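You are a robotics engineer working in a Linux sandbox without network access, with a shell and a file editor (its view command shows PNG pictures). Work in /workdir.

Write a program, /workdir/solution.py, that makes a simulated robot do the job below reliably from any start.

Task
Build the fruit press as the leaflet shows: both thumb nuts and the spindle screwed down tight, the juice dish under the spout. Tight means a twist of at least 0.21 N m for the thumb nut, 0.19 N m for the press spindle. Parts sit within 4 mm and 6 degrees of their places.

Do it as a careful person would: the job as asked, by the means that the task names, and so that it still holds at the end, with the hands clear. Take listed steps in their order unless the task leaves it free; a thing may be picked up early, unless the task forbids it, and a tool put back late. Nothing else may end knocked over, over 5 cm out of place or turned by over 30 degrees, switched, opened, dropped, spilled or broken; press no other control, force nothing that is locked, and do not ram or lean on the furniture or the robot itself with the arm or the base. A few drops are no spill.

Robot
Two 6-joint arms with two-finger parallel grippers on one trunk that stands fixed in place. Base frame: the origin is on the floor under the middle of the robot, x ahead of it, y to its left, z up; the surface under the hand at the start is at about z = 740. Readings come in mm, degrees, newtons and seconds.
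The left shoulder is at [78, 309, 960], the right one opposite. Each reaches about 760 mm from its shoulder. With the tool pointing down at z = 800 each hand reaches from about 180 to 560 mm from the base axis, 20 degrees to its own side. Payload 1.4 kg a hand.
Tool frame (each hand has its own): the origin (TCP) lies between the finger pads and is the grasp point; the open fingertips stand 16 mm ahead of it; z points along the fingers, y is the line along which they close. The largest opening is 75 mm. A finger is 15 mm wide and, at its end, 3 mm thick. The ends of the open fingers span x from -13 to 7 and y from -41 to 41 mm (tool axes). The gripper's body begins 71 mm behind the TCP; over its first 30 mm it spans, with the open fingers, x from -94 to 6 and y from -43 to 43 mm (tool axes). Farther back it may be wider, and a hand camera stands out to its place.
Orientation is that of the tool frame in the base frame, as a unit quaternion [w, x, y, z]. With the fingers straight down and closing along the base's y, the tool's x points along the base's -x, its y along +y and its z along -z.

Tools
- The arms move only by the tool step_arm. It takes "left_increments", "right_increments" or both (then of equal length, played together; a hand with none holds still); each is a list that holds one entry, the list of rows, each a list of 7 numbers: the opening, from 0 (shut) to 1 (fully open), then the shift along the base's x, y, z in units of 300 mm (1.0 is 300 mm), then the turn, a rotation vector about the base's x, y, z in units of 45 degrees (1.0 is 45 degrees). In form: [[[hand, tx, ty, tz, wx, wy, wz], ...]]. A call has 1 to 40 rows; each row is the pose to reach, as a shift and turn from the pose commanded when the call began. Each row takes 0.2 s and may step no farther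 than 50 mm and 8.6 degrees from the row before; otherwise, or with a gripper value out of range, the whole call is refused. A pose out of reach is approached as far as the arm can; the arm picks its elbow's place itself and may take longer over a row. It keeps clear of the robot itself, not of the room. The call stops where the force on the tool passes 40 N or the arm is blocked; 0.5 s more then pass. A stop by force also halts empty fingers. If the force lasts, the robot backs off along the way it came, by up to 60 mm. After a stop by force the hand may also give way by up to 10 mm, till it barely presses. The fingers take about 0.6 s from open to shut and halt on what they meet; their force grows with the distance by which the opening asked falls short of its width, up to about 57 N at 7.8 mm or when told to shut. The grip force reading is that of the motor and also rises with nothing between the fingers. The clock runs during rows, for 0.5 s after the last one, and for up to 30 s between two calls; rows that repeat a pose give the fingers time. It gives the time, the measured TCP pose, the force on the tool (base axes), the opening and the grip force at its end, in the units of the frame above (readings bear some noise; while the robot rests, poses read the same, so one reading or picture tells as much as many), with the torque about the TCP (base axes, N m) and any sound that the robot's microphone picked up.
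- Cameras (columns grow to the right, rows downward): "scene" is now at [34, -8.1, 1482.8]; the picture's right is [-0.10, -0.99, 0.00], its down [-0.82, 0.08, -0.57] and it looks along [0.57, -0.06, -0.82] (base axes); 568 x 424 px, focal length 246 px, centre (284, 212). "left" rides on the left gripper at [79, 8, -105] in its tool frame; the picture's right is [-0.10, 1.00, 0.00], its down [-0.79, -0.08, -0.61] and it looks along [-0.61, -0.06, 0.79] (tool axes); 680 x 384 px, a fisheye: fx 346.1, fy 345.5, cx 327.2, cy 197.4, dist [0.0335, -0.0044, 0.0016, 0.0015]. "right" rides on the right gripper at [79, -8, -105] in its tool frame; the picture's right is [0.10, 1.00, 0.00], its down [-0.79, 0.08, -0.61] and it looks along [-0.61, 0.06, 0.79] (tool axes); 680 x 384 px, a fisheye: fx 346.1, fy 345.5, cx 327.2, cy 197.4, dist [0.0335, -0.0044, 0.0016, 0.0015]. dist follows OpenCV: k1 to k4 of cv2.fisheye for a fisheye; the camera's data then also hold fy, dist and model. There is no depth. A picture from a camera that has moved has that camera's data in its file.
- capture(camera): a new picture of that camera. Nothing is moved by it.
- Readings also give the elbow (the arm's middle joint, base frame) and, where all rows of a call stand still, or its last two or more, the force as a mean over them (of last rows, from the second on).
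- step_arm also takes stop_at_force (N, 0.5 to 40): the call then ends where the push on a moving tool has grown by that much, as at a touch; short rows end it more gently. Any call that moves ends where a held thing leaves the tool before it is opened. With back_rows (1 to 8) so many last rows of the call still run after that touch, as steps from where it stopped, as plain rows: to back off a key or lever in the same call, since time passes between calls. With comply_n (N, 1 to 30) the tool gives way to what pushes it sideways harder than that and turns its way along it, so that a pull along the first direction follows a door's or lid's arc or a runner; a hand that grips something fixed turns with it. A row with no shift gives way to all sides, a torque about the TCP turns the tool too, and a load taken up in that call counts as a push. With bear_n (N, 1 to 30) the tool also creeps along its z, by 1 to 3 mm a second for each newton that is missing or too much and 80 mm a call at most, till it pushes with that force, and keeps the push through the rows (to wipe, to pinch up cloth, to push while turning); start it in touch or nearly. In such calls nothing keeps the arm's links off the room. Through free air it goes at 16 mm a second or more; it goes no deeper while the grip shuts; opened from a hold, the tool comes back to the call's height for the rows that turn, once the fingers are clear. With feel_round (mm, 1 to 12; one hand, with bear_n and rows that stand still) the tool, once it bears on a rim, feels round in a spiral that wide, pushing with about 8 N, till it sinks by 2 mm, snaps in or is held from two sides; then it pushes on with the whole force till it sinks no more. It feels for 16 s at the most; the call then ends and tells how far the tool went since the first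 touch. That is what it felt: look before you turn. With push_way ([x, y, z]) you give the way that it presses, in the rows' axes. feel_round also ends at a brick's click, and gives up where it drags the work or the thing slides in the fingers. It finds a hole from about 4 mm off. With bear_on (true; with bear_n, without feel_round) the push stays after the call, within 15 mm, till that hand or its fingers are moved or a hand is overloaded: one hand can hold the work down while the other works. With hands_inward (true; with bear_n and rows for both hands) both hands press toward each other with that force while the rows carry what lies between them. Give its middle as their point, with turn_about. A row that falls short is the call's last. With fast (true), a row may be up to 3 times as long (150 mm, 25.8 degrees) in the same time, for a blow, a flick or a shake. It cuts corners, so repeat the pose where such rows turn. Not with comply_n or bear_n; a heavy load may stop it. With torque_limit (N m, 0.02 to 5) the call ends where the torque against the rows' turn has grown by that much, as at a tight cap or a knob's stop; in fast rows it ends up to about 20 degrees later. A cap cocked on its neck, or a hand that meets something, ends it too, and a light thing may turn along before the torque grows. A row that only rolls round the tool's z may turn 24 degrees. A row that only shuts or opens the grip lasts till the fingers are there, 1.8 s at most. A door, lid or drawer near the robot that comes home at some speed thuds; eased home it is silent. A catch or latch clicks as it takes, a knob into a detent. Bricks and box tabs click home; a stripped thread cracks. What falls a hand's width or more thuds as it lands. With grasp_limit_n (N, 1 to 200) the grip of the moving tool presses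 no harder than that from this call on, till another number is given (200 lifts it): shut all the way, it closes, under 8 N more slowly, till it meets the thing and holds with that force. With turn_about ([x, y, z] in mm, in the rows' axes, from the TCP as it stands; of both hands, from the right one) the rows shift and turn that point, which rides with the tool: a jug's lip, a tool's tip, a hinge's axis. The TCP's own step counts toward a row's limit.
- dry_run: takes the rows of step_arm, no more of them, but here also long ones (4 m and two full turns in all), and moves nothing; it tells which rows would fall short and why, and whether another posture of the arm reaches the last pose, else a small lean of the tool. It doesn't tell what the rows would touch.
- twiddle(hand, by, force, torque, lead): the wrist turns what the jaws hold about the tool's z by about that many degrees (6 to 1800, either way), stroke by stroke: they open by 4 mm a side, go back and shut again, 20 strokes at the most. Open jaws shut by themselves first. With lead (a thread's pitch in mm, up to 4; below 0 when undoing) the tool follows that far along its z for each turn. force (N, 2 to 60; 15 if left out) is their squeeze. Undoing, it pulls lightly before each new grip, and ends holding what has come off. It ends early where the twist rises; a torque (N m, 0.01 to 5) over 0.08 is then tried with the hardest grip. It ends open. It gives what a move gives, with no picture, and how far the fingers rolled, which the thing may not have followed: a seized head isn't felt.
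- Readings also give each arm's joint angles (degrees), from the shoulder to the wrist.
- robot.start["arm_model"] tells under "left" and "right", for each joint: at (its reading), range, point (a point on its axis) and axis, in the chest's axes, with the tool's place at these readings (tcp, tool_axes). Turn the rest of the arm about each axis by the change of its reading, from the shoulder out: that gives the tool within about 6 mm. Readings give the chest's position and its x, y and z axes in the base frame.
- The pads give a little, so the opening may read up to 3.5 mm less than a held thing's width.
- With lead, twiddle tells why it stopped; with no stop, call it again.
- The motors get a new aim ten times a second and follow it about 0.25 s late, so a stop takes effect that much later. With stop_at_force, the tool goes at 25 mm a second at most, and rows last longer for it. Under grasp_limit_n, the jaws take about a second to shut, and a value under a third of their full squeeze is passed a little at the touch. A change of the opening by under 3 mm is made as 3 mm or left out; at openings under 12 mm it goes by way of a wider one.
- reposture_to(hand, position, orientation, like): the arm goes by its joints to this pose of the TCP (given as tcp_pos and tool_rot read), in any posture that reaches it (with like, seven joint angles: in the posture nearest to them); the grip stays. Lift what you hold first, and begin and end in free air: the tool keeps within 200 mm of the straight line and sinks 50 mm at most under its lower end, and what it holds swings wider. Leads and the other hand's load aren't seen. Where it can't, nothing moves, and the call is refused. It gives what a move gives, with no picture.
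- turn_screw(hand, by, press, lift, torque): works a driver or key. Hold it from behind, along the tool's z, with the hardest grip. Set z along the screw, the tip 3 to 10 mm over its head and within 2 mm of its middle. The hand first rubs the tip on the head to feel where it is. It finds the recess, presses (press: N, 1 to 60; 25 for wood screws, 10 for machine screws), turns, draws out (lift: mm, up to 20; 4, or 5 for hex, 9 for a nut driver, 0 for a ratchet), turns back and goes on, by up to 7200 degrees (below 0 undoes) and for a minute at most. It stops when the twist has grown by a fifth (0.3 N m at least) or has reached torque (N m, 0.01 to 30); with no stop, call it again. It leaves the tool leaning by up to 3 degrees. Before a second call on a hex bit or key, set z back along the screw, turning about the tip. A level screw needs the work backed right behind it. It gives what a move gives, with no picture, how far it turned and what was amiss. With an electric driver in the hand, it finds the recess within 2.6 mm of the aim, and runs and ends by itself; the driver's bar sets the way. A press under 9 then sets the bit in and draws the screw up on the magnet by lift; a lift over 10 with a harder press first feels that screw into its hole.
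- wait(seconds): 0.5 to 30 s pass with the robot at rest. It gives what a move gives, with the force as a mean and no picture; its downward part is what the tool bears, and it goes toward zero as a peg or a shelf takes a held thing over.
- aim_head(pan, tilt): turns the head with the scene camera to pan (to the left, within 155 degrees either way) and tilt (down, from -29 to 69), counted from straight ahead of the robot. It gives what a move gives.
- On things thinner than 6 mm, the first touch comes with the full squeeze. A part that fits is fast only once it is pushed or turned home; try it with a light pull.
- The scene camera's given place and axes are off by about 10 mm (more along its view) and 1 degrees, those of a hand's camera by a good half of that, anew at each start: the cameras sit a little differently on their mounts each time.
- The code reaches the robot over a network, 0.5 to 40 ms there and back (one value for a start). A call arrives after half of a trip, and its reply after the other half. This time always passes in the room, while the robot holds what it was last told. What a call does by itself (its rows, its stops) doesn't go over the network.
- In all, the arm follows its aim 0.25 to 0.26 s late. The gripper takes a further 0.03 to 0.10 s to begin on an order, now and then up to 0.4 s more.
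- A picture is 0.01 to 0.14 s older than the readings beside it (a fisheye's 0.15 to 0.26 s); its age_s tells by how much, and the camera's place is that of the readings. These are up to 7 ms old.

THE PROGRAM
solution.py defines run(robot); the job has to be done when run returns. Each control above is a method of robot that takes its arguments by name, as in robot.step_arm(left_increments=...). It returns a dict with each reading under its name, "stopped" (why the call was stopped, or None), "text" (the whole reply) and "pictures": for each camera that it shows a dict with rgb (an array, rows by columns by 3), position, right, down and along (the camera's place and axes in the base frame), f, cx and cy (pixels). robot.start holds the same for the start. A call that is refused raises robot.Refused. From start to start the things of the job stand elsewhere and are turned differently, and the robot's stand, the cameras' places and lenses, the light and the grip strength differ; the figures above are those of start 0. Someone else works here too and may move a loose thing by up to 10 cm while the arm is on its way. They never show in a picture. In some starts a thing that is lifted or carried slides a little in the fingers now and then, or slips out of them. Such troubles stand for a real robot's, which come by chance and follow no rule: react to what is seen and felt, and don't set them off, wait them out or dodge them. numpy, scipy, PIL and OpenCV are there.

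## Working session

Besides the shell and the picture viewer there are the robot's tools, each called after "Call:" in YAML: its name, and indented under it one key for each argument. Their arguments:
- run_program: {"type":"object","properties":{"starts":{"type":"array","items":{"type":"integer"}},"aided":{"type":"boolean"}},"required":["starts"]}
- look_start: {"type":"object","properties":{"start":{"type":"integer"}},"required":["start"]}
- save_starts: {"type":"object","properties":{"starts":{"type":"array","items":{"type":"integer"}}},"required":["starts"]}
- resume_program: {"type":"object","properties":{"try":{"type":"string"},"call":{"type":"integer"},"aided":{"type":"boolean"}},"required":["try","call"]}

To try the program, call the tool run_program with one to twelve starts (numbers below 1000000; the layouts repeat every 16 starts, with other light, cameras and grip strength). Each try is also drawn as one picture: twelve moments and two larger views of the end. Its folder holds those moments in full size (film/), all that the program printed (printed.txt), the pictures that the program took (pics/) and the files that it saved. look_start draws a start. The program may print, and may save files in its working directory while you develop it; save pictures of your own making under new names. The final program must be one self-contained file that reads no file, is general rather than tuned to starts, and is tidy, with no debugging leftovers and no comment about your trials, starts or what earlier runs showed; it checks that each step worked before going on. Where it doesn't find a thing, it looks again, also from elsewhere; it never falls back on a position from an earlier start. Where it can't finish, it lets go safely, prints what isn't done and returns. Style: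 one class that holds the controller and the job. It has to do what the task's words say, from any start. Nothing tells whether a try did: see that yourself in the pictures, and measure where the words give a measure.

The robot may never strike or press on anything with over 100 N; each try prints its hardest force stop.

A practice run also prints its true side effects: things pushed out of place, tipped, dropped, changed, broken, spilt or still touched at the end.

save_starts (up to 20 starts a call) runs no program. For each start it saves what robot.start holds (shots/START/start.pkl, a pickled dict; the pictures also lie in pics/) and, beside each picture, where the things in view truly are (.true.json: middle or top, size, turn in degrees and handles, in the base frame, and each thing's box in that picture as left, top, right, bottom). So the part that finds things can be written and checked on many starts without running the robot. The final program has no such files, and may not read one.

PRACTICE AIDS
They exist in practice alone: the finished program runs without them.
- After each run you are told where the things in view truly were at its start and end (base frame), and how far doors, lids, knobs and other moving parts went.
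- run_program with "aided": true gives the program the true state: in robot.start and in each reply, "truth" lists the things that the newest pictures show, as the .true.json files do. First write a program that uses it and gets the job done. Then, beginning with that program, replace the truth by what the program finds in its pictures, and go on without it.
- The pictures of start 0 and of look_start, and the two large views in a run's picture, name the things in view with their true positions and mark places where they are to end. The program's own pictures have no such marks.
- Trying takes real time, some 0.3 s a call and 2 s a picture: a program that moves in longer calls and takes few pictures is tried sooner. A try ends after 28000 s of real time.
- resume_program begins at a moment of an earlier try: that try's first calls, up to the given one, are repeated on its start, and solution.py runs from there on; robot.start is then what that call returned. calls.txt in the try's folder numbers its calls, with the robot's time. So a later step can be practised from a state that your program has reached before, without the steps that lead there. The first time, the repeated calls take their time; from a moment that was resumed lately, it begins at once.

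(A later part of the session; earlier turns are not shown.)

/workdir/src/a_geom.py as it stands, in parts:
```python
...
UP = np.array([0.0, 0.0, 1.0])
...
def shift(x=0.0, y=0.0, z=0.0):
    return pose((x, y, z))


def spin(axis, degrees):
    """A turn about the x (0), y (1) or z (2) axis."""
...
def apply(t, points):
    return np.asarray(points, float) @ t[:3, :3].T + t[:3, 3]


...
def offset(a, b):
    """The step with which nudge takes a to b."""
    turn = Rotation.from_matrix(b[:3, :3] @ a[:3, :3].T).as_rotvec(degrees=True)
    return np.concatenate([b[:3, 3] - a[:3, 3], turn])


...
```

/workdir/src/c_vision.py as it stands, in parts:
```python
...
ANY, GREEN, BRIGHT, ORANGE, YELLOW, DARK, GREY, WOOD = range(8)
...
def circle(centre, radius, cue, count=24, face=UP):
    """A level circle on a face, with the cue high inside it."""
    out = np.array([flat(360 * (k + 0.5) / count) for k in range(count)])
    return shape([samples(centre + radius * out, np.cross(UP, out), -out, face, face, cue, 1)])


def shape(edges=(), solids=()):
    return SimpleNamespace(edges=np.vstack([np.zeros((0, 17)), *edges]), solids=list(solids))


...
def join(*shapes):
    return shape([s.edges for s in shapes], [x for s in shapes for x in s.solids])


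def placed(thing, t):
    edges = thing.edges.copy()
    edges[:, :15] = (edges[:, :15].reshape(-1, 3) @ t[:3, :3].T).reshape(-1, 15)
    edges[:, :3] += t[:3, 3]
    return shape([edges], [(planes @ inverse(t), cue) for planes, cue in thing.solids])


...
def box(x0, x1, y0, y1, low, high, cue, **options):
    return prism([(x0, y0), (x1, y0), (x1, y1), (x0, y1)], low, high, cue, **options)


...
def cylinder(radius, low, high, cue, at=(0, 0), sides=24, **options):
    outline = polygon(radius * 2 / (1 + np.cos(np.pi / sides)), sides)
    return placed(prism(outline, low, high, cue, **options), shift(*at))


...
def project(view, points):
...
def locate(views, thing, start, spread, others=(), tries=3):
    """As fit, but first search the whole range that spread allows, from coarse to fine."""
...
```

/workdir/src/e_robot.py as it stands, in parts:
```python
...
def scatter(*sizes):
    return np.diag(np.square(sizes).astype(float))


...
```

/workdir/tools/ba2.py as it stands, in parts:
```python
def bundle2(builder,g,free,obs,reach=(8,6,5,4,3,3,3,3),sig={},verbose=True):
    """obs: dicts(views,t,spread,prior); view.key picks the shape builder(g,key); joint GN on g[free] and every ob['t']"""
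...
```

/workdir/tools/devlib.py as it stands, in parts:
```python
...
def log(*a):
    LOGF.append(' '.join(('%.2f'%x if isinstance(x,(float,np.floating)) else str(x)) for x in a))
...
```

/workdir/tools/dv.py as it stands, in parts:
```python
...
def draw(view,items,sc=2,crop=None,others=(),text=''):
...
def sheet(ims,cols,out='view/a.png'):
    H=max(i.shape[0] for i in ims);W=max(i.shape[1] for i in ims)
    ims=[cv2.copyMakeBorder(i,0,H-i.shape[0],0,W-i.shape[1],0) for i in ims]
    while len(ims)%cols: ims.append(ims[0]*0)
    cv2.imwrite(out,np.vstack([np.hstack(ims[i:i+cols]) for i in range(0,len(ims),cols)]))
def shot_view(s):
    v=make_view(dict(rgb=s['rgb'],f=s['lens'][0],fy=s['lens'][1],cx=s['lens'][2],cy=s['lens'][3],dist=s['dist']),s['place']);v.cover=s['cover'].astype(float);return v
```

```bash
cd /workdir && cat tools/dv.py tools/ba2.py tools/devlib.py tools/mk.py dev/collect.py tools/lay.py; ls runs; ls runs/008_start4 runs/008_start4/pics | head -80; cat tools/kin4.py
```

```text
# dev utilities on top of src/
import pickle,json,time,sys,glob,os
for _f in sorted(glob.glob('/workdir/src/[a-e]_*.py')): exec(compile(open(_f).read(),_f,'exec'))
np.set_printoptions(precision=2,suppress=True,linewidth=170)
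def given(c):
    R=np.array([c['right'],c['down'],c['along']],float).T;u,_,v=np.linalg.svd(R);return pose(c['position'],u@v)
def tcp(r,h): q=r[h+'_tool_rot'];return pose(r[h+'_tcp_pos'],Rotation.from_quat([*q[1:],q[0]]).as_matrix())
def draw(view,items,sc=2,crop=None,others=(),text=''):
    im=cv2.resize(np.clip(view.rgb,0,255).astype(np.uint8)[:,:,::-1],None,fx=sc,fy=sc,interpolation=cv2.INTER_CUBIC).copy()
    for k,(th,t) in enumerate(items):
        m=match_edges(view,th,t,others,3)
        if m is None: continue
        miss,merit,st=nearest_peaks(m,np.zeros(len(m.index)),1)
        for u,e,s_ in zip(m.pixels,miss,st):
            c=(0,255,255) if abs(e)<1.2 and s_>.3 else (255,0,255)
            cv2.circle(im,tuple(((u+.5)*sc*16-8).round().astype(int).tolist()),int(9*max(1,sc/2)),c,-1,cv2.LINE_AA,4)
    if crop is not None: x0,y0,x1,y1=[int(v*sc) for v in crop];im=im[max(y0,0):y1,max(x0,0):x1]
    if view.dist is not None: im=im[::-1,::-1].copy()
    cv2.putText(im,text,(4,14),0,.5,(255,0,0),1)
    return im
def sheet(ims,cols,out='view/a.png'):
    H=max(i.shape[0] for i in ims);W=max(i.shape[1] for i in ims)
    ims=[cv2.copyMakeBorder(i,0,H-i.shape[0],0,W-i.shape[1],0) for i in ims]
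    while len(ims)%cols: ims.append(ims[0]*0)
    cv2.imwrite(out,np.vstack([np.hstack(ims[i:i+cols]) for i in range(0,len(ims),cols)]))
def shot_view(s):
    v=make_view(dict(rgb=s['rgb'],f=s['lens'][0],fy=s['lens'][1],cx=s['lens'][2],cy=s['lens'][3],dist=s['dist']),s['place']);v.cover=s['cover'].astype(float);return v
def bundle2(builder,g,free,obs,reach=(8,6,5,4,3,3,3,3),sig={},verbose=True):
    """obs: dicts(views,t,spread,prior); view.key picks the shape builder(g,key); joint GN on g[free] and every ob['t']"""
    g=dict(g);g0=dict(g);N=len(free);sg=np.array([sig.get(k,5.) for k in free])
    for it,re in enumerate(reach):
        cache={}
        def shapes(key):
            if key not in cache:
                S=builder(g,key);D=[]
                for k in free:
                    S2=builder({**g,k:g[k]+1e-3},key)
                    D.append((S2.edges[:,:3]-S.edges[:,:3])/1e-3 if len(S2.edges)==len(S.edges) else (S.edges[:,:3]-builder({**g,k:g[k]-1e-3},key).edges[:,:3])/1e-3)
                cache[key]=S,np.array(D).reshape(N,len(S.edges),3)
            return cache[key]
        H=np.diag(1/sg**2);b=np.array([g0[k]-g[k] for k in free])/sg**2;sh=[];rm=[];back=[]
        for o in obs:
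            A=np.zeros((N+6,N+6));c=np.zeros(N+6);fo=[]
            for v in o['views']:
                S,D=shapes(getattr(v,'key',None));m=match_edges(v,S,o['t'],o.get('others',()),int(re)+1)
                if m is None: continue
                miss,w,st=nearest_peaks(m,np.zeros(len(m.index)),re/3)
                J=np.hstack([np.einsum('ni,kni->nk',m.rates[:,:3]@o['t'][:3,:3],D[:,m.index]),m.rates])
                A+=J.T@(J*w[:,None]);c+=J.T@(miss*w);ok=(abs(miss)<1.2)&(st>.3);rm.append(miss[ok]);fo.append(ok)
            o['share']=np.concatenate(fo).mean() if fo else 0;sh.append(o['share'])
            Si=np.linalg.inv(o['spread']);A[N:,N:]+=Si;c[N:]+=Si@offset(o['t'],o['prior'])
            I=np.linalg.inv(A[N:,N:]);o['cov']=I;X=A[:N,N:]@I;H+=A[:N,:N]-X@A[N:,:N];b+=c[:N]-X@c[N:];back.append((I@c[N:],X.T))
        d=np.linalg.solve(H,b) if N else np.zeros(0)
        for k,e in zip(free,d): g[k]=float(g[k]+e)
        for o,(u,X) in zip(obs,back): o['t']=nudge(o['t'],u-X@d)
        if verbose and (it in(0,len(reach)-1)): print(it,'share %.3f min %.2f rms %.3f'%(np.mean(sh),min(sh),np.concatenate(rm).std()))
    if N: print(' '.join('%s=%.2f(%.2f)'%(k,g[k],s) for k,s in zip(free,np.sqrt(np.diag(np.linalg.inv(H))))))
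    return g
import pickle,time,traceback
np.set_printoptions(precision=2,suppress=True,linewidth=170)
LOGF=[];SHOTS=[];T0=time.time()
def log(*a):
    LOGF.append(' '.join(('%.2f'%x if isinstance(x,(float,np.floating)) else str(x)) for x in a))
def keep(J,view,tag):
    SHOTS.append(dict(tag=tag,arm=view.arm.name,rgb=view.rgb.astype(np.uint8),place=view.place.copy(),lens=view.lens,dist=view.dist,cover=view.cover.astype(np.float32),press=J.press(),hand=J.hand(view.arm),truth=J.reading.get('truth')))
def finish():
    open('out.txt','w').write('\n'.join(LOGF)+'\n')
    if SHOTS: pickle.dump(SHOTS,open('shots.pkl','wb'))
def guarded(f):
    def run(robot):
        try: f(robot)
        except Exception: log(traceback.format_exc());print(traceback.format_exc()[-600:])
        finally: log('real %.0f'%(time.time()-T0));finish()
    return run
# mk.py dev_script : solution.py = src parts + tools/devlib.py + dev script ; no arg = final
import sys,glob
s=''.join(open(f).read().rstrip('\n')+('\n\n' if 'e_' in f or 'f_' in f else '\n\n\n') for f in sorted(glob.glob('/workdir/src/[a-y]_*.py')))
if len(sys.argv)>1: s+='\n'+open('/workdir/tools/devlib.py').read()+'\n'+open(sys.argv[1]).read()
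else: s=s.rstrip('\n')+'\n\n\n'+open('/workdir/src/z_run.py').read()
open('/workdir/solution.py','w').write(s);compile(s,'solution.py','exec');print(s.count('\n'),'lines')
@guarded
def run(robot):
    J=FruitPress(robot);best,_=J.find_press();T=robot.capture(camera='scene')['truth']
    T=T['things'] if isinstance(T,dict) else T
    log('press',J.state[:4],[t['centre'] for t in T if t['name']=='press base'])
    for t in T:
        if t['name']!='press base':
            a,b,c=np.array(t['size'])/2
            J.things[len(J.things)]=SimpleNamespace(shape=box(-a-8,a+8,-b-8,b+8,-c,c,None),pose=shift(*t['centre'])@spin(2,t['yaw']))
    J.things['sp']=SimpleNamespace(shape=box(400,640,-560,-150,740,800,None),pose=np.eye(4))
    p=J.press()[:3,3];J.things['leaf']=SimpleNamespace(shape=box(p[0]+150,p[0]+300,p[1]-260,p[1]+260,740,1000,None),pose=np.eye(4))
    at=lambda n:np.array([t['centre'] for t in T if t['name']==n]).mean(0)
    for arm in J.arms:
        for swing, slant, distance in ((0, 45, 300), (-35, 35, 260), (35, 60, 240), (0, 65, 230), (25, 35, 260)):
            view = J.go_look(arm, J.press()[:3, 3] + 3 * UP, distance, swing * arm.side, slant)
            a=J.learn_fingers(view);p0=view.place.copy();b=J.learn_press(view);keep(J,view,'press')
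            log(arm.name,a,b,offset(J.press(),p0@inverse(view.place)@J.press()),offset(forward(arm.side,arm.command),forward(arm.side,arm.joints)))
        s=arm.side
        for pt,d,sw,sl in (((340,300*s,745),380,0,25),((530,300*s,745),400,0,45),((300,400*s,745),350,70*s,25)):
            keep(J,J.go_look(arm,np.array(pt),d,sw,sl),'survey')
        for n in (('beech stave','steel hoop','juice dish') if s>0 else ('pressing plate','cross beam','thumb nut','spindle')):
            try: pt=at(n) if n!='spindle' else at('pressing plate')+(-25,-140,-25)
            except Exception: continue
            for sw,sl in ((-35,35),(30,55)):
                try: keep(J,J.go_look(arm,pt,220 if n in('thumb nut','juice dish','spindle') else 260,sw,sl),n)
                except Trouble as e: log(n,e)
        J.park(arm)
    log(J.state[:4],J.state[4:].reshape(-1,6),'sim',J.reading['time'])
import json,glob
for s in range(16):
    T={}
    for c in ['scene','right','left']:
        for t in json.load(open(f'shots/{s}/pics/000_{c}.true.json'))['things']:
            T[(t['name'],tuple(t['centre']))]=t
    print('--',s)
    st=[k[1][:2] for k in T if k[0]=='beech stave']
    print('  staves',len(st),sorted(st)[0],sorted(st)[-1],[T[k]['yaw'] for k in T if k[0]=='beech stave'])
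    for k,t in sorted(T.items()):
        if k[0]!='beech stave': print('  ',t['name'],t['centre'],t['size'],t['yaw'],t['tilt'],t['foot_top_z'],{a:b for a,b in t.items() if a not in('name','centre','size','yaw','tilt','foot_top_z','box')})
002_start1
003_start0
004_start0
005_start0
005_start11
005_start3
005_start4
006_start2
007_start4
008_start4
009_start10
009_start2
009_start5
009_start7
runs/008_start4:
calls.txt
film
film.png
out.txt
pics
printed.txt
shots.pkl
solution.py

runs/008_start4/pics:
000_left.json
000_left.png
000_right.json
000_right.png
000_scene.json
000_scene.png
005_scene.json
005_scene.png
006_scene.json
006_scene.png
008_left.json
008_left.png
010_left.json
010_left.png
013_left.json
013_left.png
016_left.json
016_left.png
019_left.json
019_left.png
021_left.json
021_left.png
024_left.json
024_left.png
026_left.json
026_left.png
029_left.json
029_left.png
031_left.json
031_left.png
034_left.json
034_left.png
037_left.json
037_left.png
039_left.json
039_left.png
042_left.json
042_left.png
044_left.json
044_left.png
047_left.json
047_left.png
049_left.json
049_left.png
053_right.json
053_right.png
056_right.json
056_right.png
058_right.json
058_right.png
060_right.json
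060_right.png
063_right.json
063_right.png
065_right.json
065_right.png
068_right.json
068_right.png
070_right.json
070_right.png
072_right.json
072_right.png
076_right.json
076_right.png
078_right.json
078_right.png
080_right.json
080_right.png
083_right.json
exec(open('/workdir/tools/dv.py').read())
def truthW(s):
    T=[t for t in json.load(open(f'shots/{s}/pics/000_scene.true.json'))['things'] if t['name']=='press base'][0]
    return shift(*T['centre'][:2],812)@spin(2,T['yaw']+90)@shift(36.2)
if not os.path.exists('view/kin4.pkl'):
    O=[];FM={}
    def add(s,J,a,v,W):
        f=fit([v],PRESS,W,scatter(30,30,30,10,10,10),(),3);R=np.eye(6);R[:3,:3]=R[3:,3:]=v.place[:3,:3].T
        O.append(dict(s=s,side=a.side,q=a.joints.copy(),play=a.play.copy(),mount=a.mount,z=inverse(v.place)@f.pose,cov=R@f.spread@R.T))
    for s in (0,3,4,11,2,5,7,10):
        S=pickle.load(open(f'shots/{s}/start.pkl','rb'));J=FruitPress(SimpleNamespace(start=S));W=truthW(s);J.state[:4]=[*W[:3,3],bearing(W[:,0])]
        for a in J.arms: J.learn_fingers(J.view_of(a,S['pictures'][a.name]))
        if s in(0,3,4,11):
            for l in pickle.load(open(f'runs/005_start{s}/log.pkl','rb'))[1:]:
                if l[1]=='scene': continue
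                a=J.left if l[1]=='left' else J.right;J.note(l[3]);J.note_pose(a,given_place(l[2])@inverse(a.mount),a.joints);v=J.view_of(a,l[2])
                if J.learn_press(v): add(s,J,a,v,J.press())
        if s not in(0,3,11):
            d='runs/008_start4' if s==4 else f'runs/009_start{s}';P=[(cv2.imread(f)[:,:,::-1],json.load(open(f[:-4]+'.json'))) for f in sorted(glob.glob(d+'/pics/*t.png'))]
            for sh in [x for x in pickle.load(open(d+'/shots.pkl','rb')) if x['tag']=='press']:
                c=[c for im,c in P if np.abs(im.astype(int)-sh['rgb']).mean()<.5]
                if not c: continue
                c=c[0];c=c.get('camera',c) if isinstance(c.get('camera'),dict) else c;a=J.left if sh['arm']=='left' else J.right
                G=given_place(c);J.note_pose(a,G@inverse(a.mount),joints_for(a.side,G@inverse(a.mount)));v=J.view_of(a,{**c,'rgb':sh['rgb']})
                if J.learn_press(v): add(s,J,a,v,J.press())
        for a in J.arms: FM[s,a.side]=J.state[a.part[MOUNT]].copy()
    pickle.dump((O,FM),open('view/kin4.pkl','wb'))
O,FM=pickle.load(open('view/kin4.pkl','rb'))
LK=[None,shift(20),shift(z=264),shift(245,0,60),shift(74),np.eye(4)]
def fkp(side,q,L):
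    Jn=[spin(2,-side*q[0]),spin(1,q[1]),spin(1,q[2]-90),spin(1,q[3]),spin(2,side*(q[4]-90)),spin(0,-side*q[5])];T=np.eye(4)
    for j in range(6): T=T@(LK[j] if j else shift(60,300*side,960))@(nudge(np.eye(4),L[6*j:6*j+6]) if L[6*j:6*j+6].any() else np.eye(4))@Jn[j]
    return T@FLANGE
MASS=[(1,1.47,(0,0,132)),(2,.98,(121,0,54)),(3,.467,(60,0,0)),(4,.40,(35,0,0)),(5,.75,(75,0,-8))]
def torque(s,q):
    T=[shift(60,300*s,960)@spin(2,-s*q[0])]
    for X in (shift(20)@spin(1,q[1]),shift(z=264)@spin(1,q[2]-90),shift(245,0,60)@spin(1,q[3]),shift(74)@spin(2,s*(q[4]-90)),spin(0,-s*q[5])): T.append(T[-1]@X)
    A=[-s*T[0][:3,2],T[1][:3,1],T[2][:3,1],T[3][:3,1],s*T[4][:3,2],-s*T[5][:3,0]];t=np.zeros(6)
    for k,m,c in MASS:
        for j in range(k+1): t[j]+=A[j]@np.cross(apply(T[k],c)-T[j][:3,3],[0,0,-9.81*m])/1000
    return t
for o in O: o['tau']=torque(o['side'],o['q']);o['Wh']=np.linalg.inv(np.linalg.cholesky(o['cov']+scatter(.25,.25,.4,.08,.08,.08)))
def solve(common={},per={},wsd=(.5,.5,.5)):
    P={'z':(np.zeros(1),np.array([3.]))}
    for k,sd in common.items(): P[k]=(np.zeros(len(sd)),np.array(sd,float))
    for o in O:
        P['w',o['s']]=(np.zeros(3),np.array(wsd));g=o['s'],o['side']
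        P[('q',*g)]=(np.zeros(6),np.full(6,2.5));P[('m',*g)]=(np.zeros(6),np.array([.7,.5,.8,.4,.4,.4]))
        for k,sd in per.items(): P[(k,*g)]=(np.zeros(len(sd)),np.array(sd,float))
    idx={};n=0
    for k,(x,_) in P.items(): idx[k]=np.arange(n,n+len(x));n+=len(x)
    x=np.zeros(n);sd=np.concatenate([v[1] for v in P.values()]);Ws={s:truthW(s) for s in {o['s'] for o in O}}
    def res(o,x):
        g=o['s'],o['side'];get=lambda k,n:(x[idx[k]] if k in idx else np.zeros(n))+(x[idx[(k,*g)]] if (k,*g) in idx else 0)
        q=o['q']+get('q',6)+get('k',6)*o['tau']+get('t',6)*np.tanh(o['tau']/.05)+o['play']/np.maximum(JOINT_PLAY,1e-9)*(JOINT_PLAY+get('b',6))+get('g',6)*(o['q']-[0,30,60,70,90,0])/100
        C=fkp(o['side'],q,get('L',36))@nudge(o['mount'],FM[g]+get('m',6));w=x[idx['w',o['s']]]
        return offset(o['z'],inverse(C)@nudge(Ws[o['s']],[w[0],w[1],x[0],0,0,w[2]]))
    for it in range(4):
        H=np.diag(1/sd**2);b=-x/sd**2;E=[]
        for o in O:
            ii=np.concatenate([v for k,v in idx.items() if isinstance(k,str) or k[1:] in((o['s'],),(o['s'],o['side']))]);e=res(o,x);E.append(np.r_[e,o['Wh']@e])
            if it==3: continue
            if it<2:
                Jm=[]
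                for i in ii: x[i]+=1e-3;Jm.append((res(o,x)-e)/1e-3);x[i]-=1e-3
                o['J']=o['Wh']@np.array(Jm).T
            r=o['Wh']@e;w=1/(1+(r/3)**2)**.5 if it else np.ones(6);H[np.ix_(ii,ii)]+=o['J'].T@(o['J']*w[:,None]);b[ii]-=o['J'].T@(r*w)
        if it<3: x+=np.linalg.solve(H,b);Hs=H
    E=np.array(E);print(list(common),list(per),'chi %.2f'%np.sqrt((E[:,6:]**2).mean()),'rms',E[:,:6].std(0),'z %.2f'%x[0],'w rms',np.array([x[v] for k,v in idx.items() if k[0]=='w']).std(0))
    s_=np.sqrt(np.diag(np.linalg.inv(Hs)))
    for k in common: print('  ',k,x[idx[k]].reshape(-1,6),'+-',s_[idx[k]][:6])
    for k in ['q',*per]: A=np.array([x[v] for kk,v in idx.items() if kk[0]==k and not isinstance(kk,str)]);print('   per',k,'mean',A.mean(0)[:6],'sd',A.std(0)[:6])
```

View /workdir/start0/pics/000_scene.png

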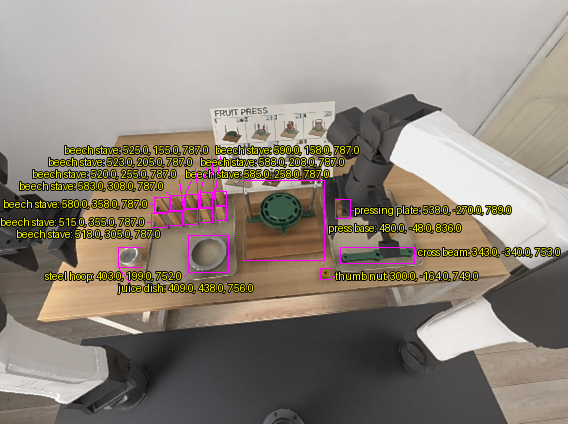

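```bash
cd /workdir && cat > /tmp/v1.py <<'E'
exec(open('/workdir/tools/dv.py').read())
S=pickle.load(open(sys.argv[1]+'/shots.pkl','rb'))
tags=sys.argv[2].split(',')
ims=[draw(shot_view(s),[],float(sys.argv[3]),text='%d %s'%(i,s['tag'])) for i,s in enumerate(S) if s['tag'] in tags]
sheet(ims,int(sys.argv[4]))
print([(i,s['tag']) for i,s in enumerate(S)])
E
python /tmp/v1.py runs/008_start4 "beech stave,steel hoop,juice dish" 1.3 2
```

```text
[(0, 'press'), (1, 'press'), (2, 'press'), (3, 'press'), (4, 'press'), (5, 'survey'), (6, 'survey'), (7, 'survey'), (8, 'beech stave'), (9, 'beech stave'), (10, 'steel hoop'), (11, 'steel hoop'), (12, 'juice dish'), (13, 'juice dish'), (14, 'press'), (15, 'press'), (16, 'press'), (17, 'press'), (18, 'press'), (19, 'survey'), (20, 'survey'), (21, 'survey'), (22, 'pressing plate'), (23, 'pressing plate'), (24, 'cross beam'), (25, 'cross beam'), (26, 'thumb nut'), (27, 'thumb nut'), (28, 'spindle'), (29, 'spindle')]
```

View /workdir/view/a.png

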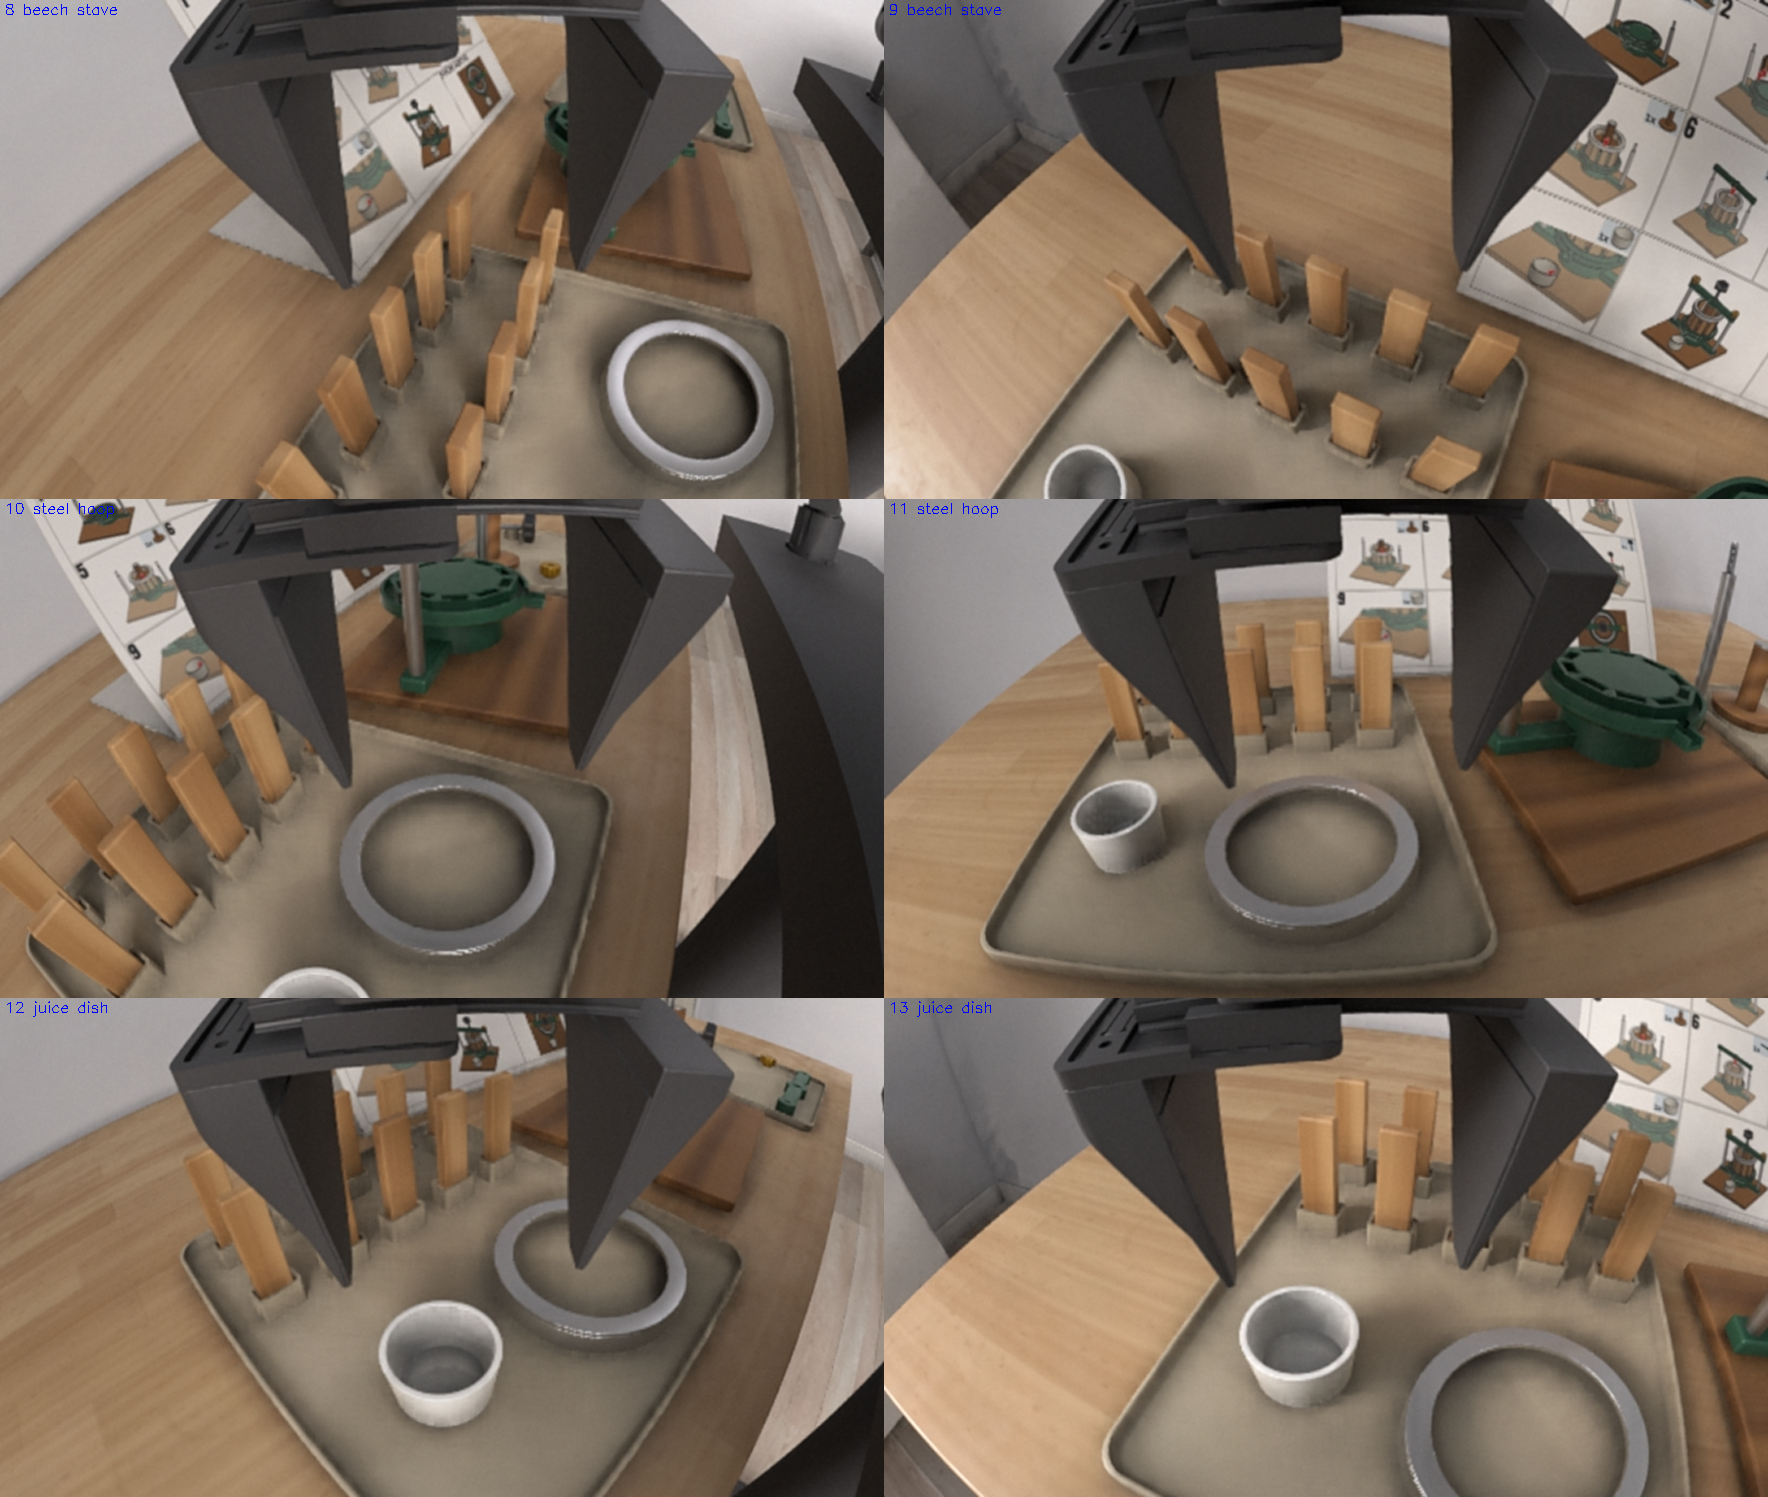

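```bash
cd /workdir && cat > /tmp/v2.py <<'E'
exec(open('/workdir/tools/dv.py').read())
S=pickle.load(open(sys.argv[1]+'/shots.pkl','rb'))
tags=sys.argv[2].split(',')
ims=[draw(shot_view(s),[],2,crop=(170,40,470,260),text='%d %s'%(i,s['tag'])) for i,s in enumerate(S) if s['tag'] in tags]
sheet(ims,3)
E
python /tmp/v2.py runs/008_start4 "pressing plate,cross beam,thumb nut,spindle"
```

```text
(no output)
```

View /workdir/view/a.png

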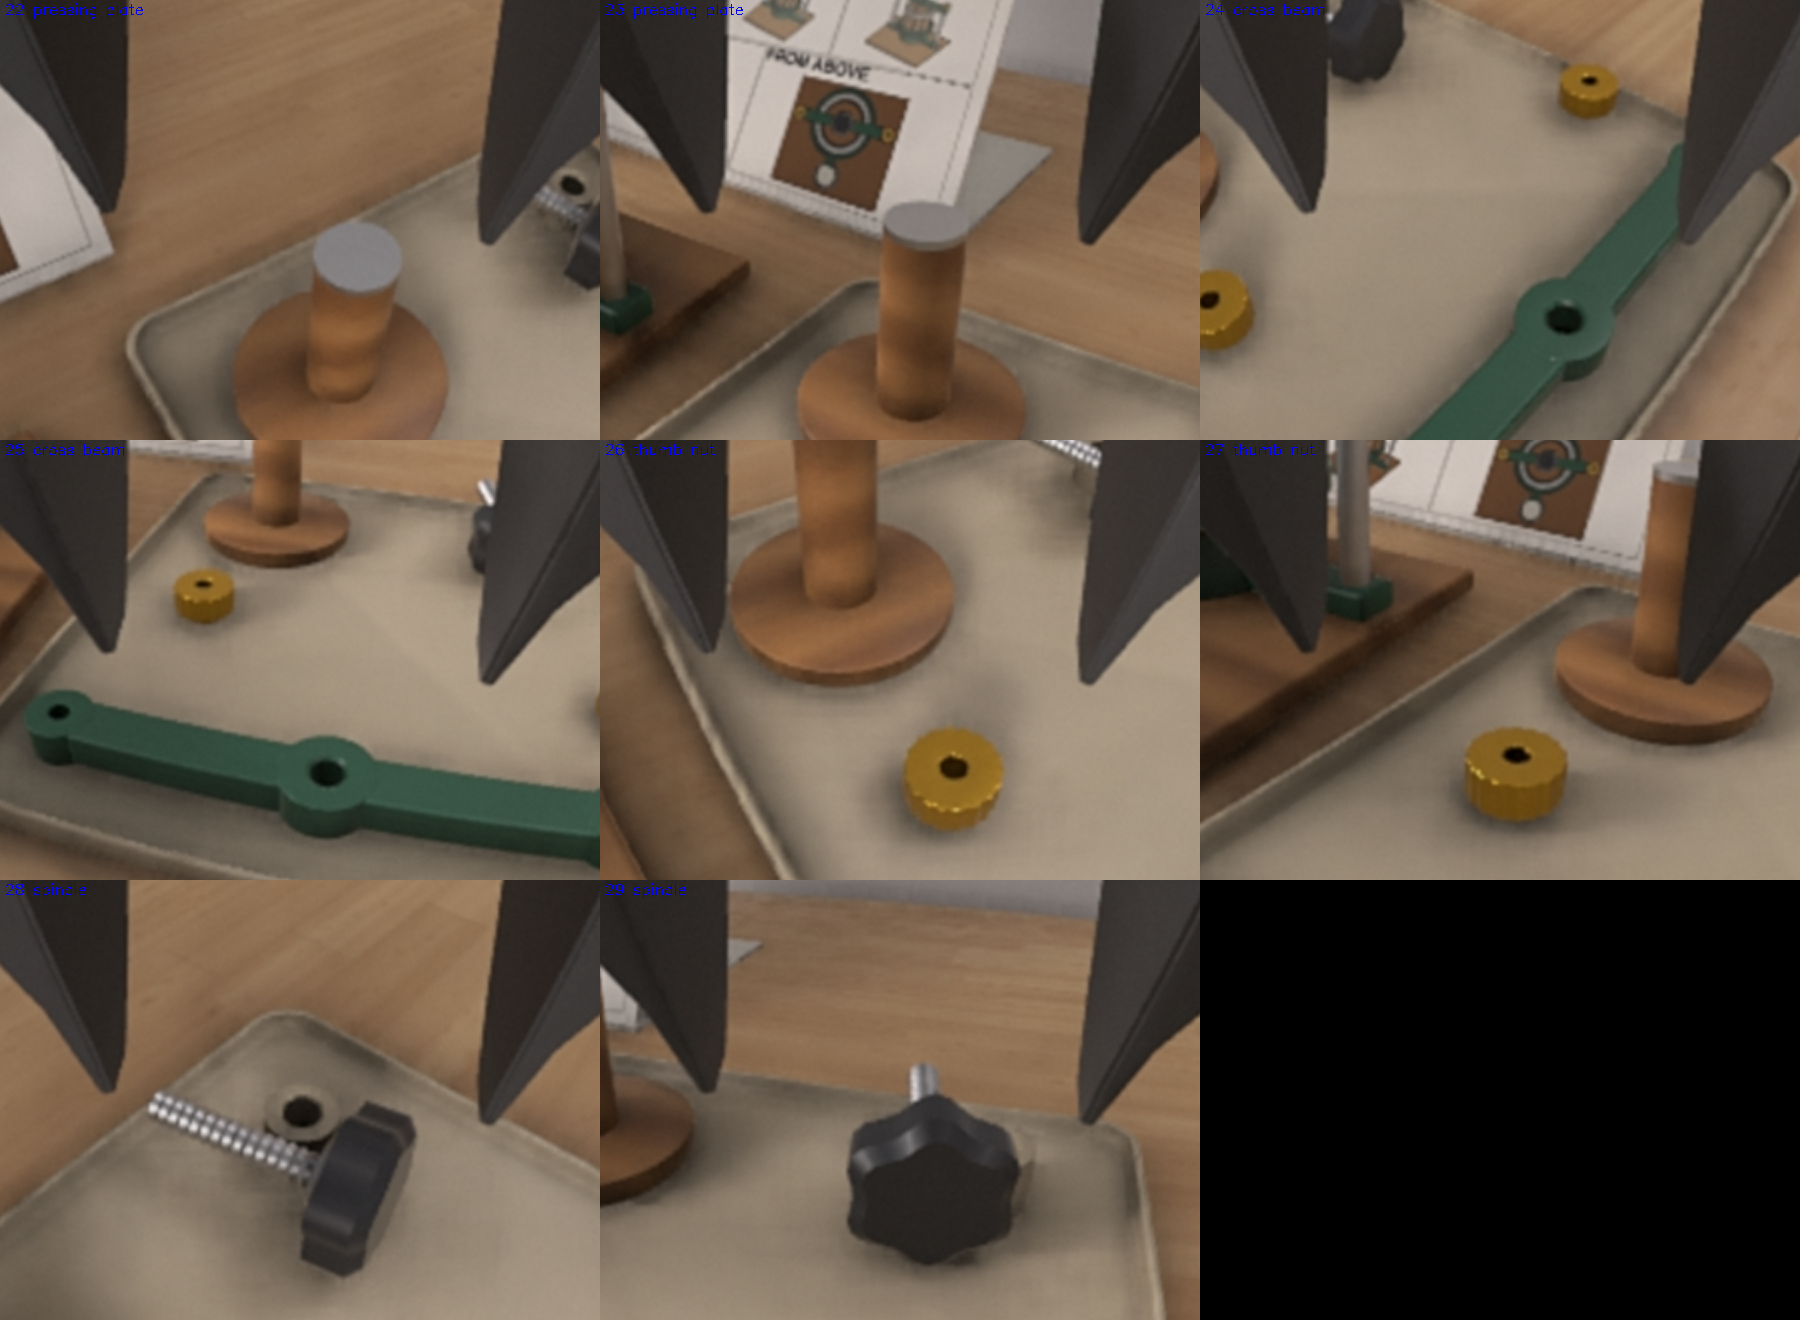

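```bash
cd /workdir && tail -12 runs/009_start5/out.txt | cut -c1-260; tail -5 runs/009_start5/calls.txt | cut -c1-300; cat runs/009_start2/out.txt | cut -c1-200; python - <<'E'
import pickle
S=pickle.load(open('runs/003_start0/log.pkl','rb'))
for l in S[:3]:
    for x in l:
        if isinstance(x,dict) and 'text' in x: print(x['text'][:1500]);print('---')
E
```

```text
       ~~~~~~~~~^^^^^^^^^^^^^^^^^^^^^^^^^^^^^
  File "solution.py", line 692, in send
    reply = self.note(self.robot.step_arm(**{arm.name + "_increments": [rows]}, **options))
                      ~~~~~~~~~~~~~~~~~~~^^^^^^^^^^^^^^^^^^^^^^^^^^^^^^^^^^^^^^^^^^^^^^^^^
           ~~~~~~~~~~~~^^
Refused: row 1 steps farther than a row can; nothing moved

real 67
66 100.0 s capture
67 103.4 s step_arm
68 103.4 s capture
69 105.5 s step_arm
70 105.5 s capture
press [564.87  15.96 811.    -2.91] [[507.0, 20.0, 836.0]]
left True True [ 7.81 -5.45  6.12 -0.03 -2.01  0.08] [-2.11  0.09  2.3  -0.01 -0.07 -0.03]
left True True [ 1.94  1.32  0.32 -0.15 -0.3  -0.06] [-0.26 -0.37  1.06  0.06 -0.3   0.04]
left True True [ 0.91 -2.22  2.09 -0.4  -0.27  0.41] [ 1.4   1.87 -3.01  0.23  0.48  0.01]
left True True [ 1.74 -0.76  0.87 -0.14 -0.16  0.01] [-0.11 -0.81 -2.81  0.18  0.29  0.12]
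left True True [-0.8  -0.29 -0.32 -0.    0.12 -0.07] [ 0.31  1.4   2.24 -0.18 -0.11 -0.22]
right True True [ 4.08 23.19 11.82  2.64 -1.64  3.66] [ 1.06 -0.93  2.49  0.18 -0.15 -0.27]
right True True [ 2.01  0.65 -0.09  0.14 -0.21  0.36] [-0.9  -0.71  3.04  0.05 -0.25 -0.1 ]
right True True [-0.42 -1.13  1.34  0.37 -0.11 -0.32] [-0.01 -1.43 -3.47 -0.46  0.43  0.07]
right True True [ 2.08  2.15  1.43 -0.   -0.37  0.4 ] [-0.89  0.54 -2.74 -0.31  0.25 -0.15]
right True True [ 0.47  0.3  -0.85  0.09  0.09  0.09] [ 0.46  0.42  2.13  0.34 -0.22  0.22]
[535.61  14.62 811.25  -2.66] [[-0.18 -0.1   0.7   1.25 -1.14 -0.58]
 [-2.91  5.43 13.16  0.04  0.54 -0.15]
 [ 0.   -0.    0.   -0.   -0.   -0.  ]
 [-0.12  0.34  0.17  2.96  2.62  3.24]
 [ 1.22  0.73  3.37 -0.38 -0.18  0.38]
 [-0.    0.    0.   -0.   -0.   -0.  ]] sim 128.20
real 81
```

```bash
cd /workdir && python - <<'E'
import pickle
S=pickle.load(open('runs/003_start0/log.pkl','rb'))
print(type(S),len(S),[type(x) for x in S[1]] if not isinstance(S[1],dict) else S[1].keys())
for l in S[1:2]:
    for x in (l.values() if isinstance(l,dict) else l):
        if isinstance(x,dict): print({k:(v if k not in('pictures','rgb') else '..') for k,v in x.items()})
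E
cat runs/009_start5/calls.txt | tail -22 | tr '\n' ';'; cat runs/009_start5/printed.txt | head -20; ls runs/009_start5/film
```

```text
<class 'list'> 15 [<class 'str'>, <class 'str'>, <class 'dict'>, <class 'dict'>, <class 'list'>]
{'position': array([ 472.2, -159.9, 1060.8]), 'right': array([-0.1497,  0.9863, -0.0691]), 'down': array([0.1001, 0.0846, 0.9914]), 'along': array([ 0.9837,  0.1415, -0.1114]), 'f': 346.1, 'cx': 327.2, 'cy': 197.4, 'fy': 345.5, 'dist': array([ 0.0335, -0.0044,  0.0016,  0.0015]), 'model': 'fisheye', 'age_s': 0.197, 'rgb': '..'}
{'stopped': None, 'time': 4.8, 'left_tcp_pos': [275.6, 440.6, 1011.8], 'left_tool_rot': [0.0, 0.0, 1.0, 0.005], 'left_contact_force': [0.1, -0.5, 0.1], 'left_ft_torque': [-0.03, 0.01, 0.0], 'left_opening': 75.0, 'left_grasp_force': 0.0, 'left_joint angles': [-28.1, 5.1, 0.0, 92.0, 82.6, 90.6, -28.1], 'left_elbow': [97.9, 320.1, 1223.0], 'right_tcp_pos': [601.1, -141.1, 1044.5], 'right_tool_rot': [0.39, -0.038, 0.92, 0.017], 'right_contact_force': [0.7, -0.1, 2.1], 'right_ft_torque': [0.0, 0.03, -0.04], 'right_opening': 75.0, 'right_grasp_force': 0.1, 'right_joint angles': [18.5, 38.6, 0.0, 47.1, 49.2, 99.7, 9.7], 'right_elbow': [235.1, -241.0, 1166.0], "right joints allow a turn about the tool's z of": [110.0, -130.0], 'chest position': [0.0, 0.0, 960.0], 'chest axes': [[1.0, 0.0, 0.0], [0.0, 1.0, 0.0], [0.0, 0.0, 1.0]], 'head pan, tilt': [-5.8, 55.3], 'truth': [{'name': 'press base', 'centre': [480.0, -48.0, 836.0], 'size': [250.0, 220.0, 193.0], 'yaw': -89.0, 'tilt': 0, 'foot_top_z': [740.0, 933.0]}, {'name': 'beech stave', 'centre': [580.0, 358.0, 787.0], 'size': [23.0, 9.0, 85.0], 'yaw': -87.0, 'tilt': 0, 'foot_top_z': [745.0, 830.0]}, {'name': 'beech stave', 'centre': [583.0, 308.0, 787.0], 'size': [23.0, 9.0,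 85.0], 'yaw': -87.0, 'tilt': 0, 'foot_top_z': [745.0, 830.0]}, {'name': 'beech stave', 'centre': [585.0, 258.0, 787.0], 'size': [23.0, 9.0, 85.0], 'yaw': -87.0, 'tilt': 0, 'foot_top_z': [745.0, 830.0]}, {'name': 'beech stave', 'centre': [588.0, 208.0, 787.0], 'size': [23.0, 9.0, 85.0], 'yaw': -87.0, 'tilt': 0, 'foot_top_z': [745.0, 830.0]}, {'name': 'beech stave', 'centre': [590.0, 158.0, 787.0], 'size': [23.0, 9.0, 85.0], 'yaw': -87.0, 'tilt': 0, 'foot_top_z': [745.0, 830.0]}, {'name': 'beech stave', 'centre': [515.0, 355.0, 787.0], 'size': [23.0, 9.0, 85.0], 'yaw': -87.0, 'tilt': 0, 'foot_top_z': [745.0, 830.0]}, {'name': 'beech stave', 'centre': [518.0, 305.0, 787.0], 'size': [23.0, 9.0, 85.0], 'yaw': -87.0, 'tilt': 0, 'foot_top_z': [745.0, 830.0]}, {'name': 'beech stave', 'centre': [520.0, 255.0, 787.0], 'size': [23.0, 9.0, 85.0], 'yaw': -87.0, 'tilt': 0, 'foot_top_z': [745.0, 830.0]}, {'name': 'beech stave', 'centre': [523.0, 205.0, 787.0], 'size': [23.0, 9.0, 85.0], 'yaw': -87.0, 'tilt': 0, 'foot_top_z': [745.0, 830.0]}, {'name': 'beech stave', 'centre': [525.0, 155.0, 787.0], 'size': [23.0, 9.0, 85.0], 'yaw': -87.0, 'tilt': 0, 'foot_top_z': [745.0, 830.0]}, {'name': 'steel hoop', 'centre': [403.0, 199.0, 752.0], 'size': [125.0, 125.0, 15.0], 'yaw': -87.0, 'tilt': 0, 'foot_top_z': [745.0, 760.0]}, {'name': 'pressing plate', 'centre': [538.0, -270.0, 789.0], 'size': [87.0, 87.0, 89.0], 'yaw': -90.0, 'tilt': 0, 'foot_top_z': [745.0, 834.0]}, {'name': 'cross beam', 'centre': [343.0, -340.0, 753.0], 'size': [238.0, 36.0, 16.0], 'yaw': -90.0, 'tilt': 0, 'foot_top_z': [745.0, 761.0]}, {'name': 'juice dish', 'centre': [409.0, 438.0, 756.0], 'size': [56.0, 56.0, 33.0], 'yaw': -65.0, 'tilt': 0, 'foot_top_z': [740.0, 773.0]}, {'name': 'thumb nut', 'centre': [300.0, -164.0,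 749.0], 'size': [30.0, 30.0, 18.0], 'yaw': 96.0, 'tilt': 0, 'foot_top_z': [740.0, 758.0]}]}
49 76.2 s step_arm;50 76.2 s capture;51 78.2 s step_arm;52 78.3 s capture;53 80.5 s step_arm;54 80.5 s capture;55 83.1 s step_arm;56 83.1 s capture;57 85.2 s step_arm;58 85.2 s capture;59 89.4 s step_arm;60 89.4 s capture;61 92.4 s step_arm;62 92.5 s capture;63 95.9 s step_arm;64 95.9 s capture;65 100.0 s step_arm;66 100.0 s capture;67 103.4 s step_arm;68 103.4 s capture;69 105.5 s step_arm;70 105.5 s capture;lution.py", line 780, in travel
    if self.send(arm, [*path, goal], opening):
       ~~~~~~~~~^^^^^^^^^^^^^^^^^^^^^^^^^^^^^
  File "solution.py", line 692, in send
    reply = self.note(self.robot.step_arm(**{arm.name + "_increments": [rows]}, **options))
                      ~~~~~~~~~~~~~~~~~~~^^^^^^^^^^^^^^^^^^^^^^^^^^^^^^^^^^^^^^^^^^^^^^^^^
           ~~~~~~~~~~~~^^
Refused: row 1 steps farther than a row can; nothing moved

00_0s.png
01_5s.png
02_12s.png
03_26s.png
04_38s.png
05_46s.png
06_61s.png
07_67s.png
08_78s.png
09_92s.png
10_100s.png
11_106s.png
```

```bash
cd /workdir && cat > tools/parts_fit.py <<'E'
exec(open('/workdir/tools/dv.py').read());exec(open('/workdir/tools/ba2.py').read())
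RUNS=['runs/008_start4']+['runs/009_start%d'%s for s in (2,5,7,10)]
SH={r:pickle.load(open(r+'/shots.pkl','rb')) for r in RUNS}
def truth(r):
    s=int(r.split('start')[1]);T={}
    for c in ['scene','right','left']:
        for t in json.load(open(f'shots/{s}/pics/000_{c}.true.json'))['things']: T[(t['name'],tuple(t['centre']))]=t
    return list(T.values())
def ring(c,r,cue,n=24):
    s=circle(c,r,cue,n);s.edges[:,6:9]*=-1;return s
def hoop(g,k=None): return join(circle(g['h']*UP,g['ro'],GREY,40),ring(g['h']*UP,g['ri'],GREY,40))
def dish(g,k=None): return join(cylinder(g['ro'],0,g['h'],BRIGHT,taper=g['tp']/100,gap=9),ring(g['h']*UP,g['ri'],BRIGHT))
def plate(g,k=None): return join(cylinder(g['r'],0,g['t'],ORANGE,sides=32,gap=20),cylinder(g['rs'],g['t'],g['hs'],ORANGE,sides=16,gap=6.1),cylinder(g['rc'],g['hs'],g['h'],GREY,sides=16,top_cue=GREY))
def beam(g,k=None): return join(box(-g['w'],g['w'],-g['l'],g['l'],0,g['h'],GREEN,gap=7.7),cylinder(g['rc'],0,g['h'],GREEN,sides=16,gap=9),circle(g['h']*UP,g['hc'],DARK,16),*[join(cylinder(g['re'],0,g['h'],GREEN,(0,y),sides=16,gap=9),circle((0,y,g['h']),g['he'],DARK,12)) for y in(-g['l'],g['l'])])
def nut(g,k=None): return join(cylinder(g['r'],0,g['h'],YELLOW,gap=4.2),circle(g['h']*UP,g['hole'],DARK,12))
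def stave(g,k=None): return box(-g['t'],g['t'],-g['w'],g['w'],0,g['h'],ORANGE,gap=4.1,top_cue=BRIGHT)
P={'steel hoop':(hoop,dict(h=15,ro=62.5,ri=50),['ri','ro']),'juice dish':(dish,dict(h=33,ro=28,ri=25,tp=85),['ro','ri','tp','h']),
'pressing plate':(plate,dict(r=43.5,t=10,rs=13,hs=86,rc=13,h=89),['r','t','rs','hs','rc','h']),'cross beam':(beam,dict(w=11,l=106.2,h=16,rc=18,hc=6,re=13,he=4),['w','l','h','rc','hc','re','he']),
'thumb nut':(nut,dict(r=15,h=18,hole=4),['r','h','hole']),'beech stave':(stave,dict(t=4.5,w=11.5,h=85),['t','w'])}
if __name__=='__main__':
  name=sys.argv[1];B,g,free=P[name];obs=[]
  for r in RUNS:
    for t in truth(r):
        if t['name']!=name: continue
        T0=shift(*t['centre'][:2],t['foot_top_z'][0])@spin(2,t['yaw']+90)
        for s in SH[r]:
            if s['tag']!=name: continue
            v=shot_view(s);oth=placed(box(-8,8,-15,15,0,18,None),T0).solids if name=='beech stave' else ()
            sp=scatter(5,5,1.5,.5,.5,1.5);f=locate([v],B(g),T0,sp,oth)
            if name!='beech stave': print(r[5:],'%.2f'%f.share,f.count,offset(T0,f.pose))
            if f.share>.4 and f.count>20: obs.append(dict(views=[v],t=f.pose,spread=sp,prior=T0,others=oth))
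  g=bundle2(B,g,free,obs,reach=(4,3,3,3,3))
  ims=[]
  for o in obs[:10]:
    c=project(o['views'][0],apply(o['t'],(0,0,g['h']/2)));R=float(sys.argv[2]);ims.append(draw(o['views'][0],[(B(g),o['t'])],150/R,(c[0]-R,c[1]-R,c[0]+R,c[1]+R),o['others'],'%.2f'%o['share']))
  sheet(ims,5)
E
for n in "steel hoop:105" "juice dish:62" ; do timeout 300 python tools/parts_fit.py "${n%:*}" ${n#*:}; cp view/a.png "/tmp/p_${n#*:}.png"; done; python -c "
import cv2,numpy as np
a=[cv2.imread('/tmp/p_%d.png'%k) for k in (105,62)];w=min(i.shape[1] for i in a);cv2.imwrite('view/a.png',np.vstack([i[:,:w] for i in a]))"
```

```text
008_start4 0.93 74 [-6.1   8.69 -7.39  0.66  0.44 -0.  ]
008_start4 0.85 68 [-3.34  9.71 -5.99 -0.19  0.63  0.01]
009_start2 0.84 67 [-6.97 -0.38 -7.1   0.53  0.56 -0.  ]
009_start2 0.96 77 [-5.38  1.54 -6.47 -0.13  0.65 -0.  ]
009_start5 0.84 67 [ 1.08  6.98 -7.1   0.75  0.51  0.01]
009_start5 0.81 65 [ 2.99  7.08 -6.04 -0.04  0.74  0.01]
009_start7 0.62 50 [ 2.49  3.97 -6.21  0.77  0.62 -0.01]
009_start7 0.39 31 [ 2.81  3.81 -3.55 -0.02  0.19 -0.  ]
009_start10 0.71 57 [-7.16  0.68 -6.42  0.81  0.62  0.  ]
009_start10 0.60 48 [-6.36  1.02 -4.11 -0.53  0.41  0.04]
0 share 0.764 min 0.55 rms 0.601
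4 share 0.935 min 0.82 rms 0.381
ri=48.05(0.14) ro=59.55(0.17)
008_start4 0.96 54 [-11.4   11.99  -2.89   0.23   0.4   -0.02]
008_start4 0.84 47 [-11.61   9.89  -2.44  -0.26   0.45   0.02]
009_start2 0.98 55 [-11.07   2.85  -2.71   0.18   0.48  -0.05]
009_start2 0.93 52 [-10.14   2.01  -2.46  -0.02   0.13  -0.09]
009_start5 0.96 54 [-4.19  8.99 -3.54  0.29  0.4  -0.04]
009_start5 0.88 49 [-4.78  6.77 -2.81 -0.21  0.38 -0.  ]
009_start7 0.93 52 [-1.34  7.92 -3.88  0.24  0.46 -0.01]
009_start7 0.79 44 [-1.59  5.23 -2.89 -0.02  0.31 -0.03]
009_start10 0.86 48 [-10.37   2.54  -3.1    0.26   0.46   0.13]
009_start10 0.77 43 [-9.57  0.96 -3.07 -0.1   0.3   0.08]
0 share 0.887 min 0.77 rms 0.484
4 share 0.956 min 0.87 rms 0.329
ro=27.87(0.12) ri=24.46(0.11) tp=89.63(0.72) h=30.52(0.37)
```

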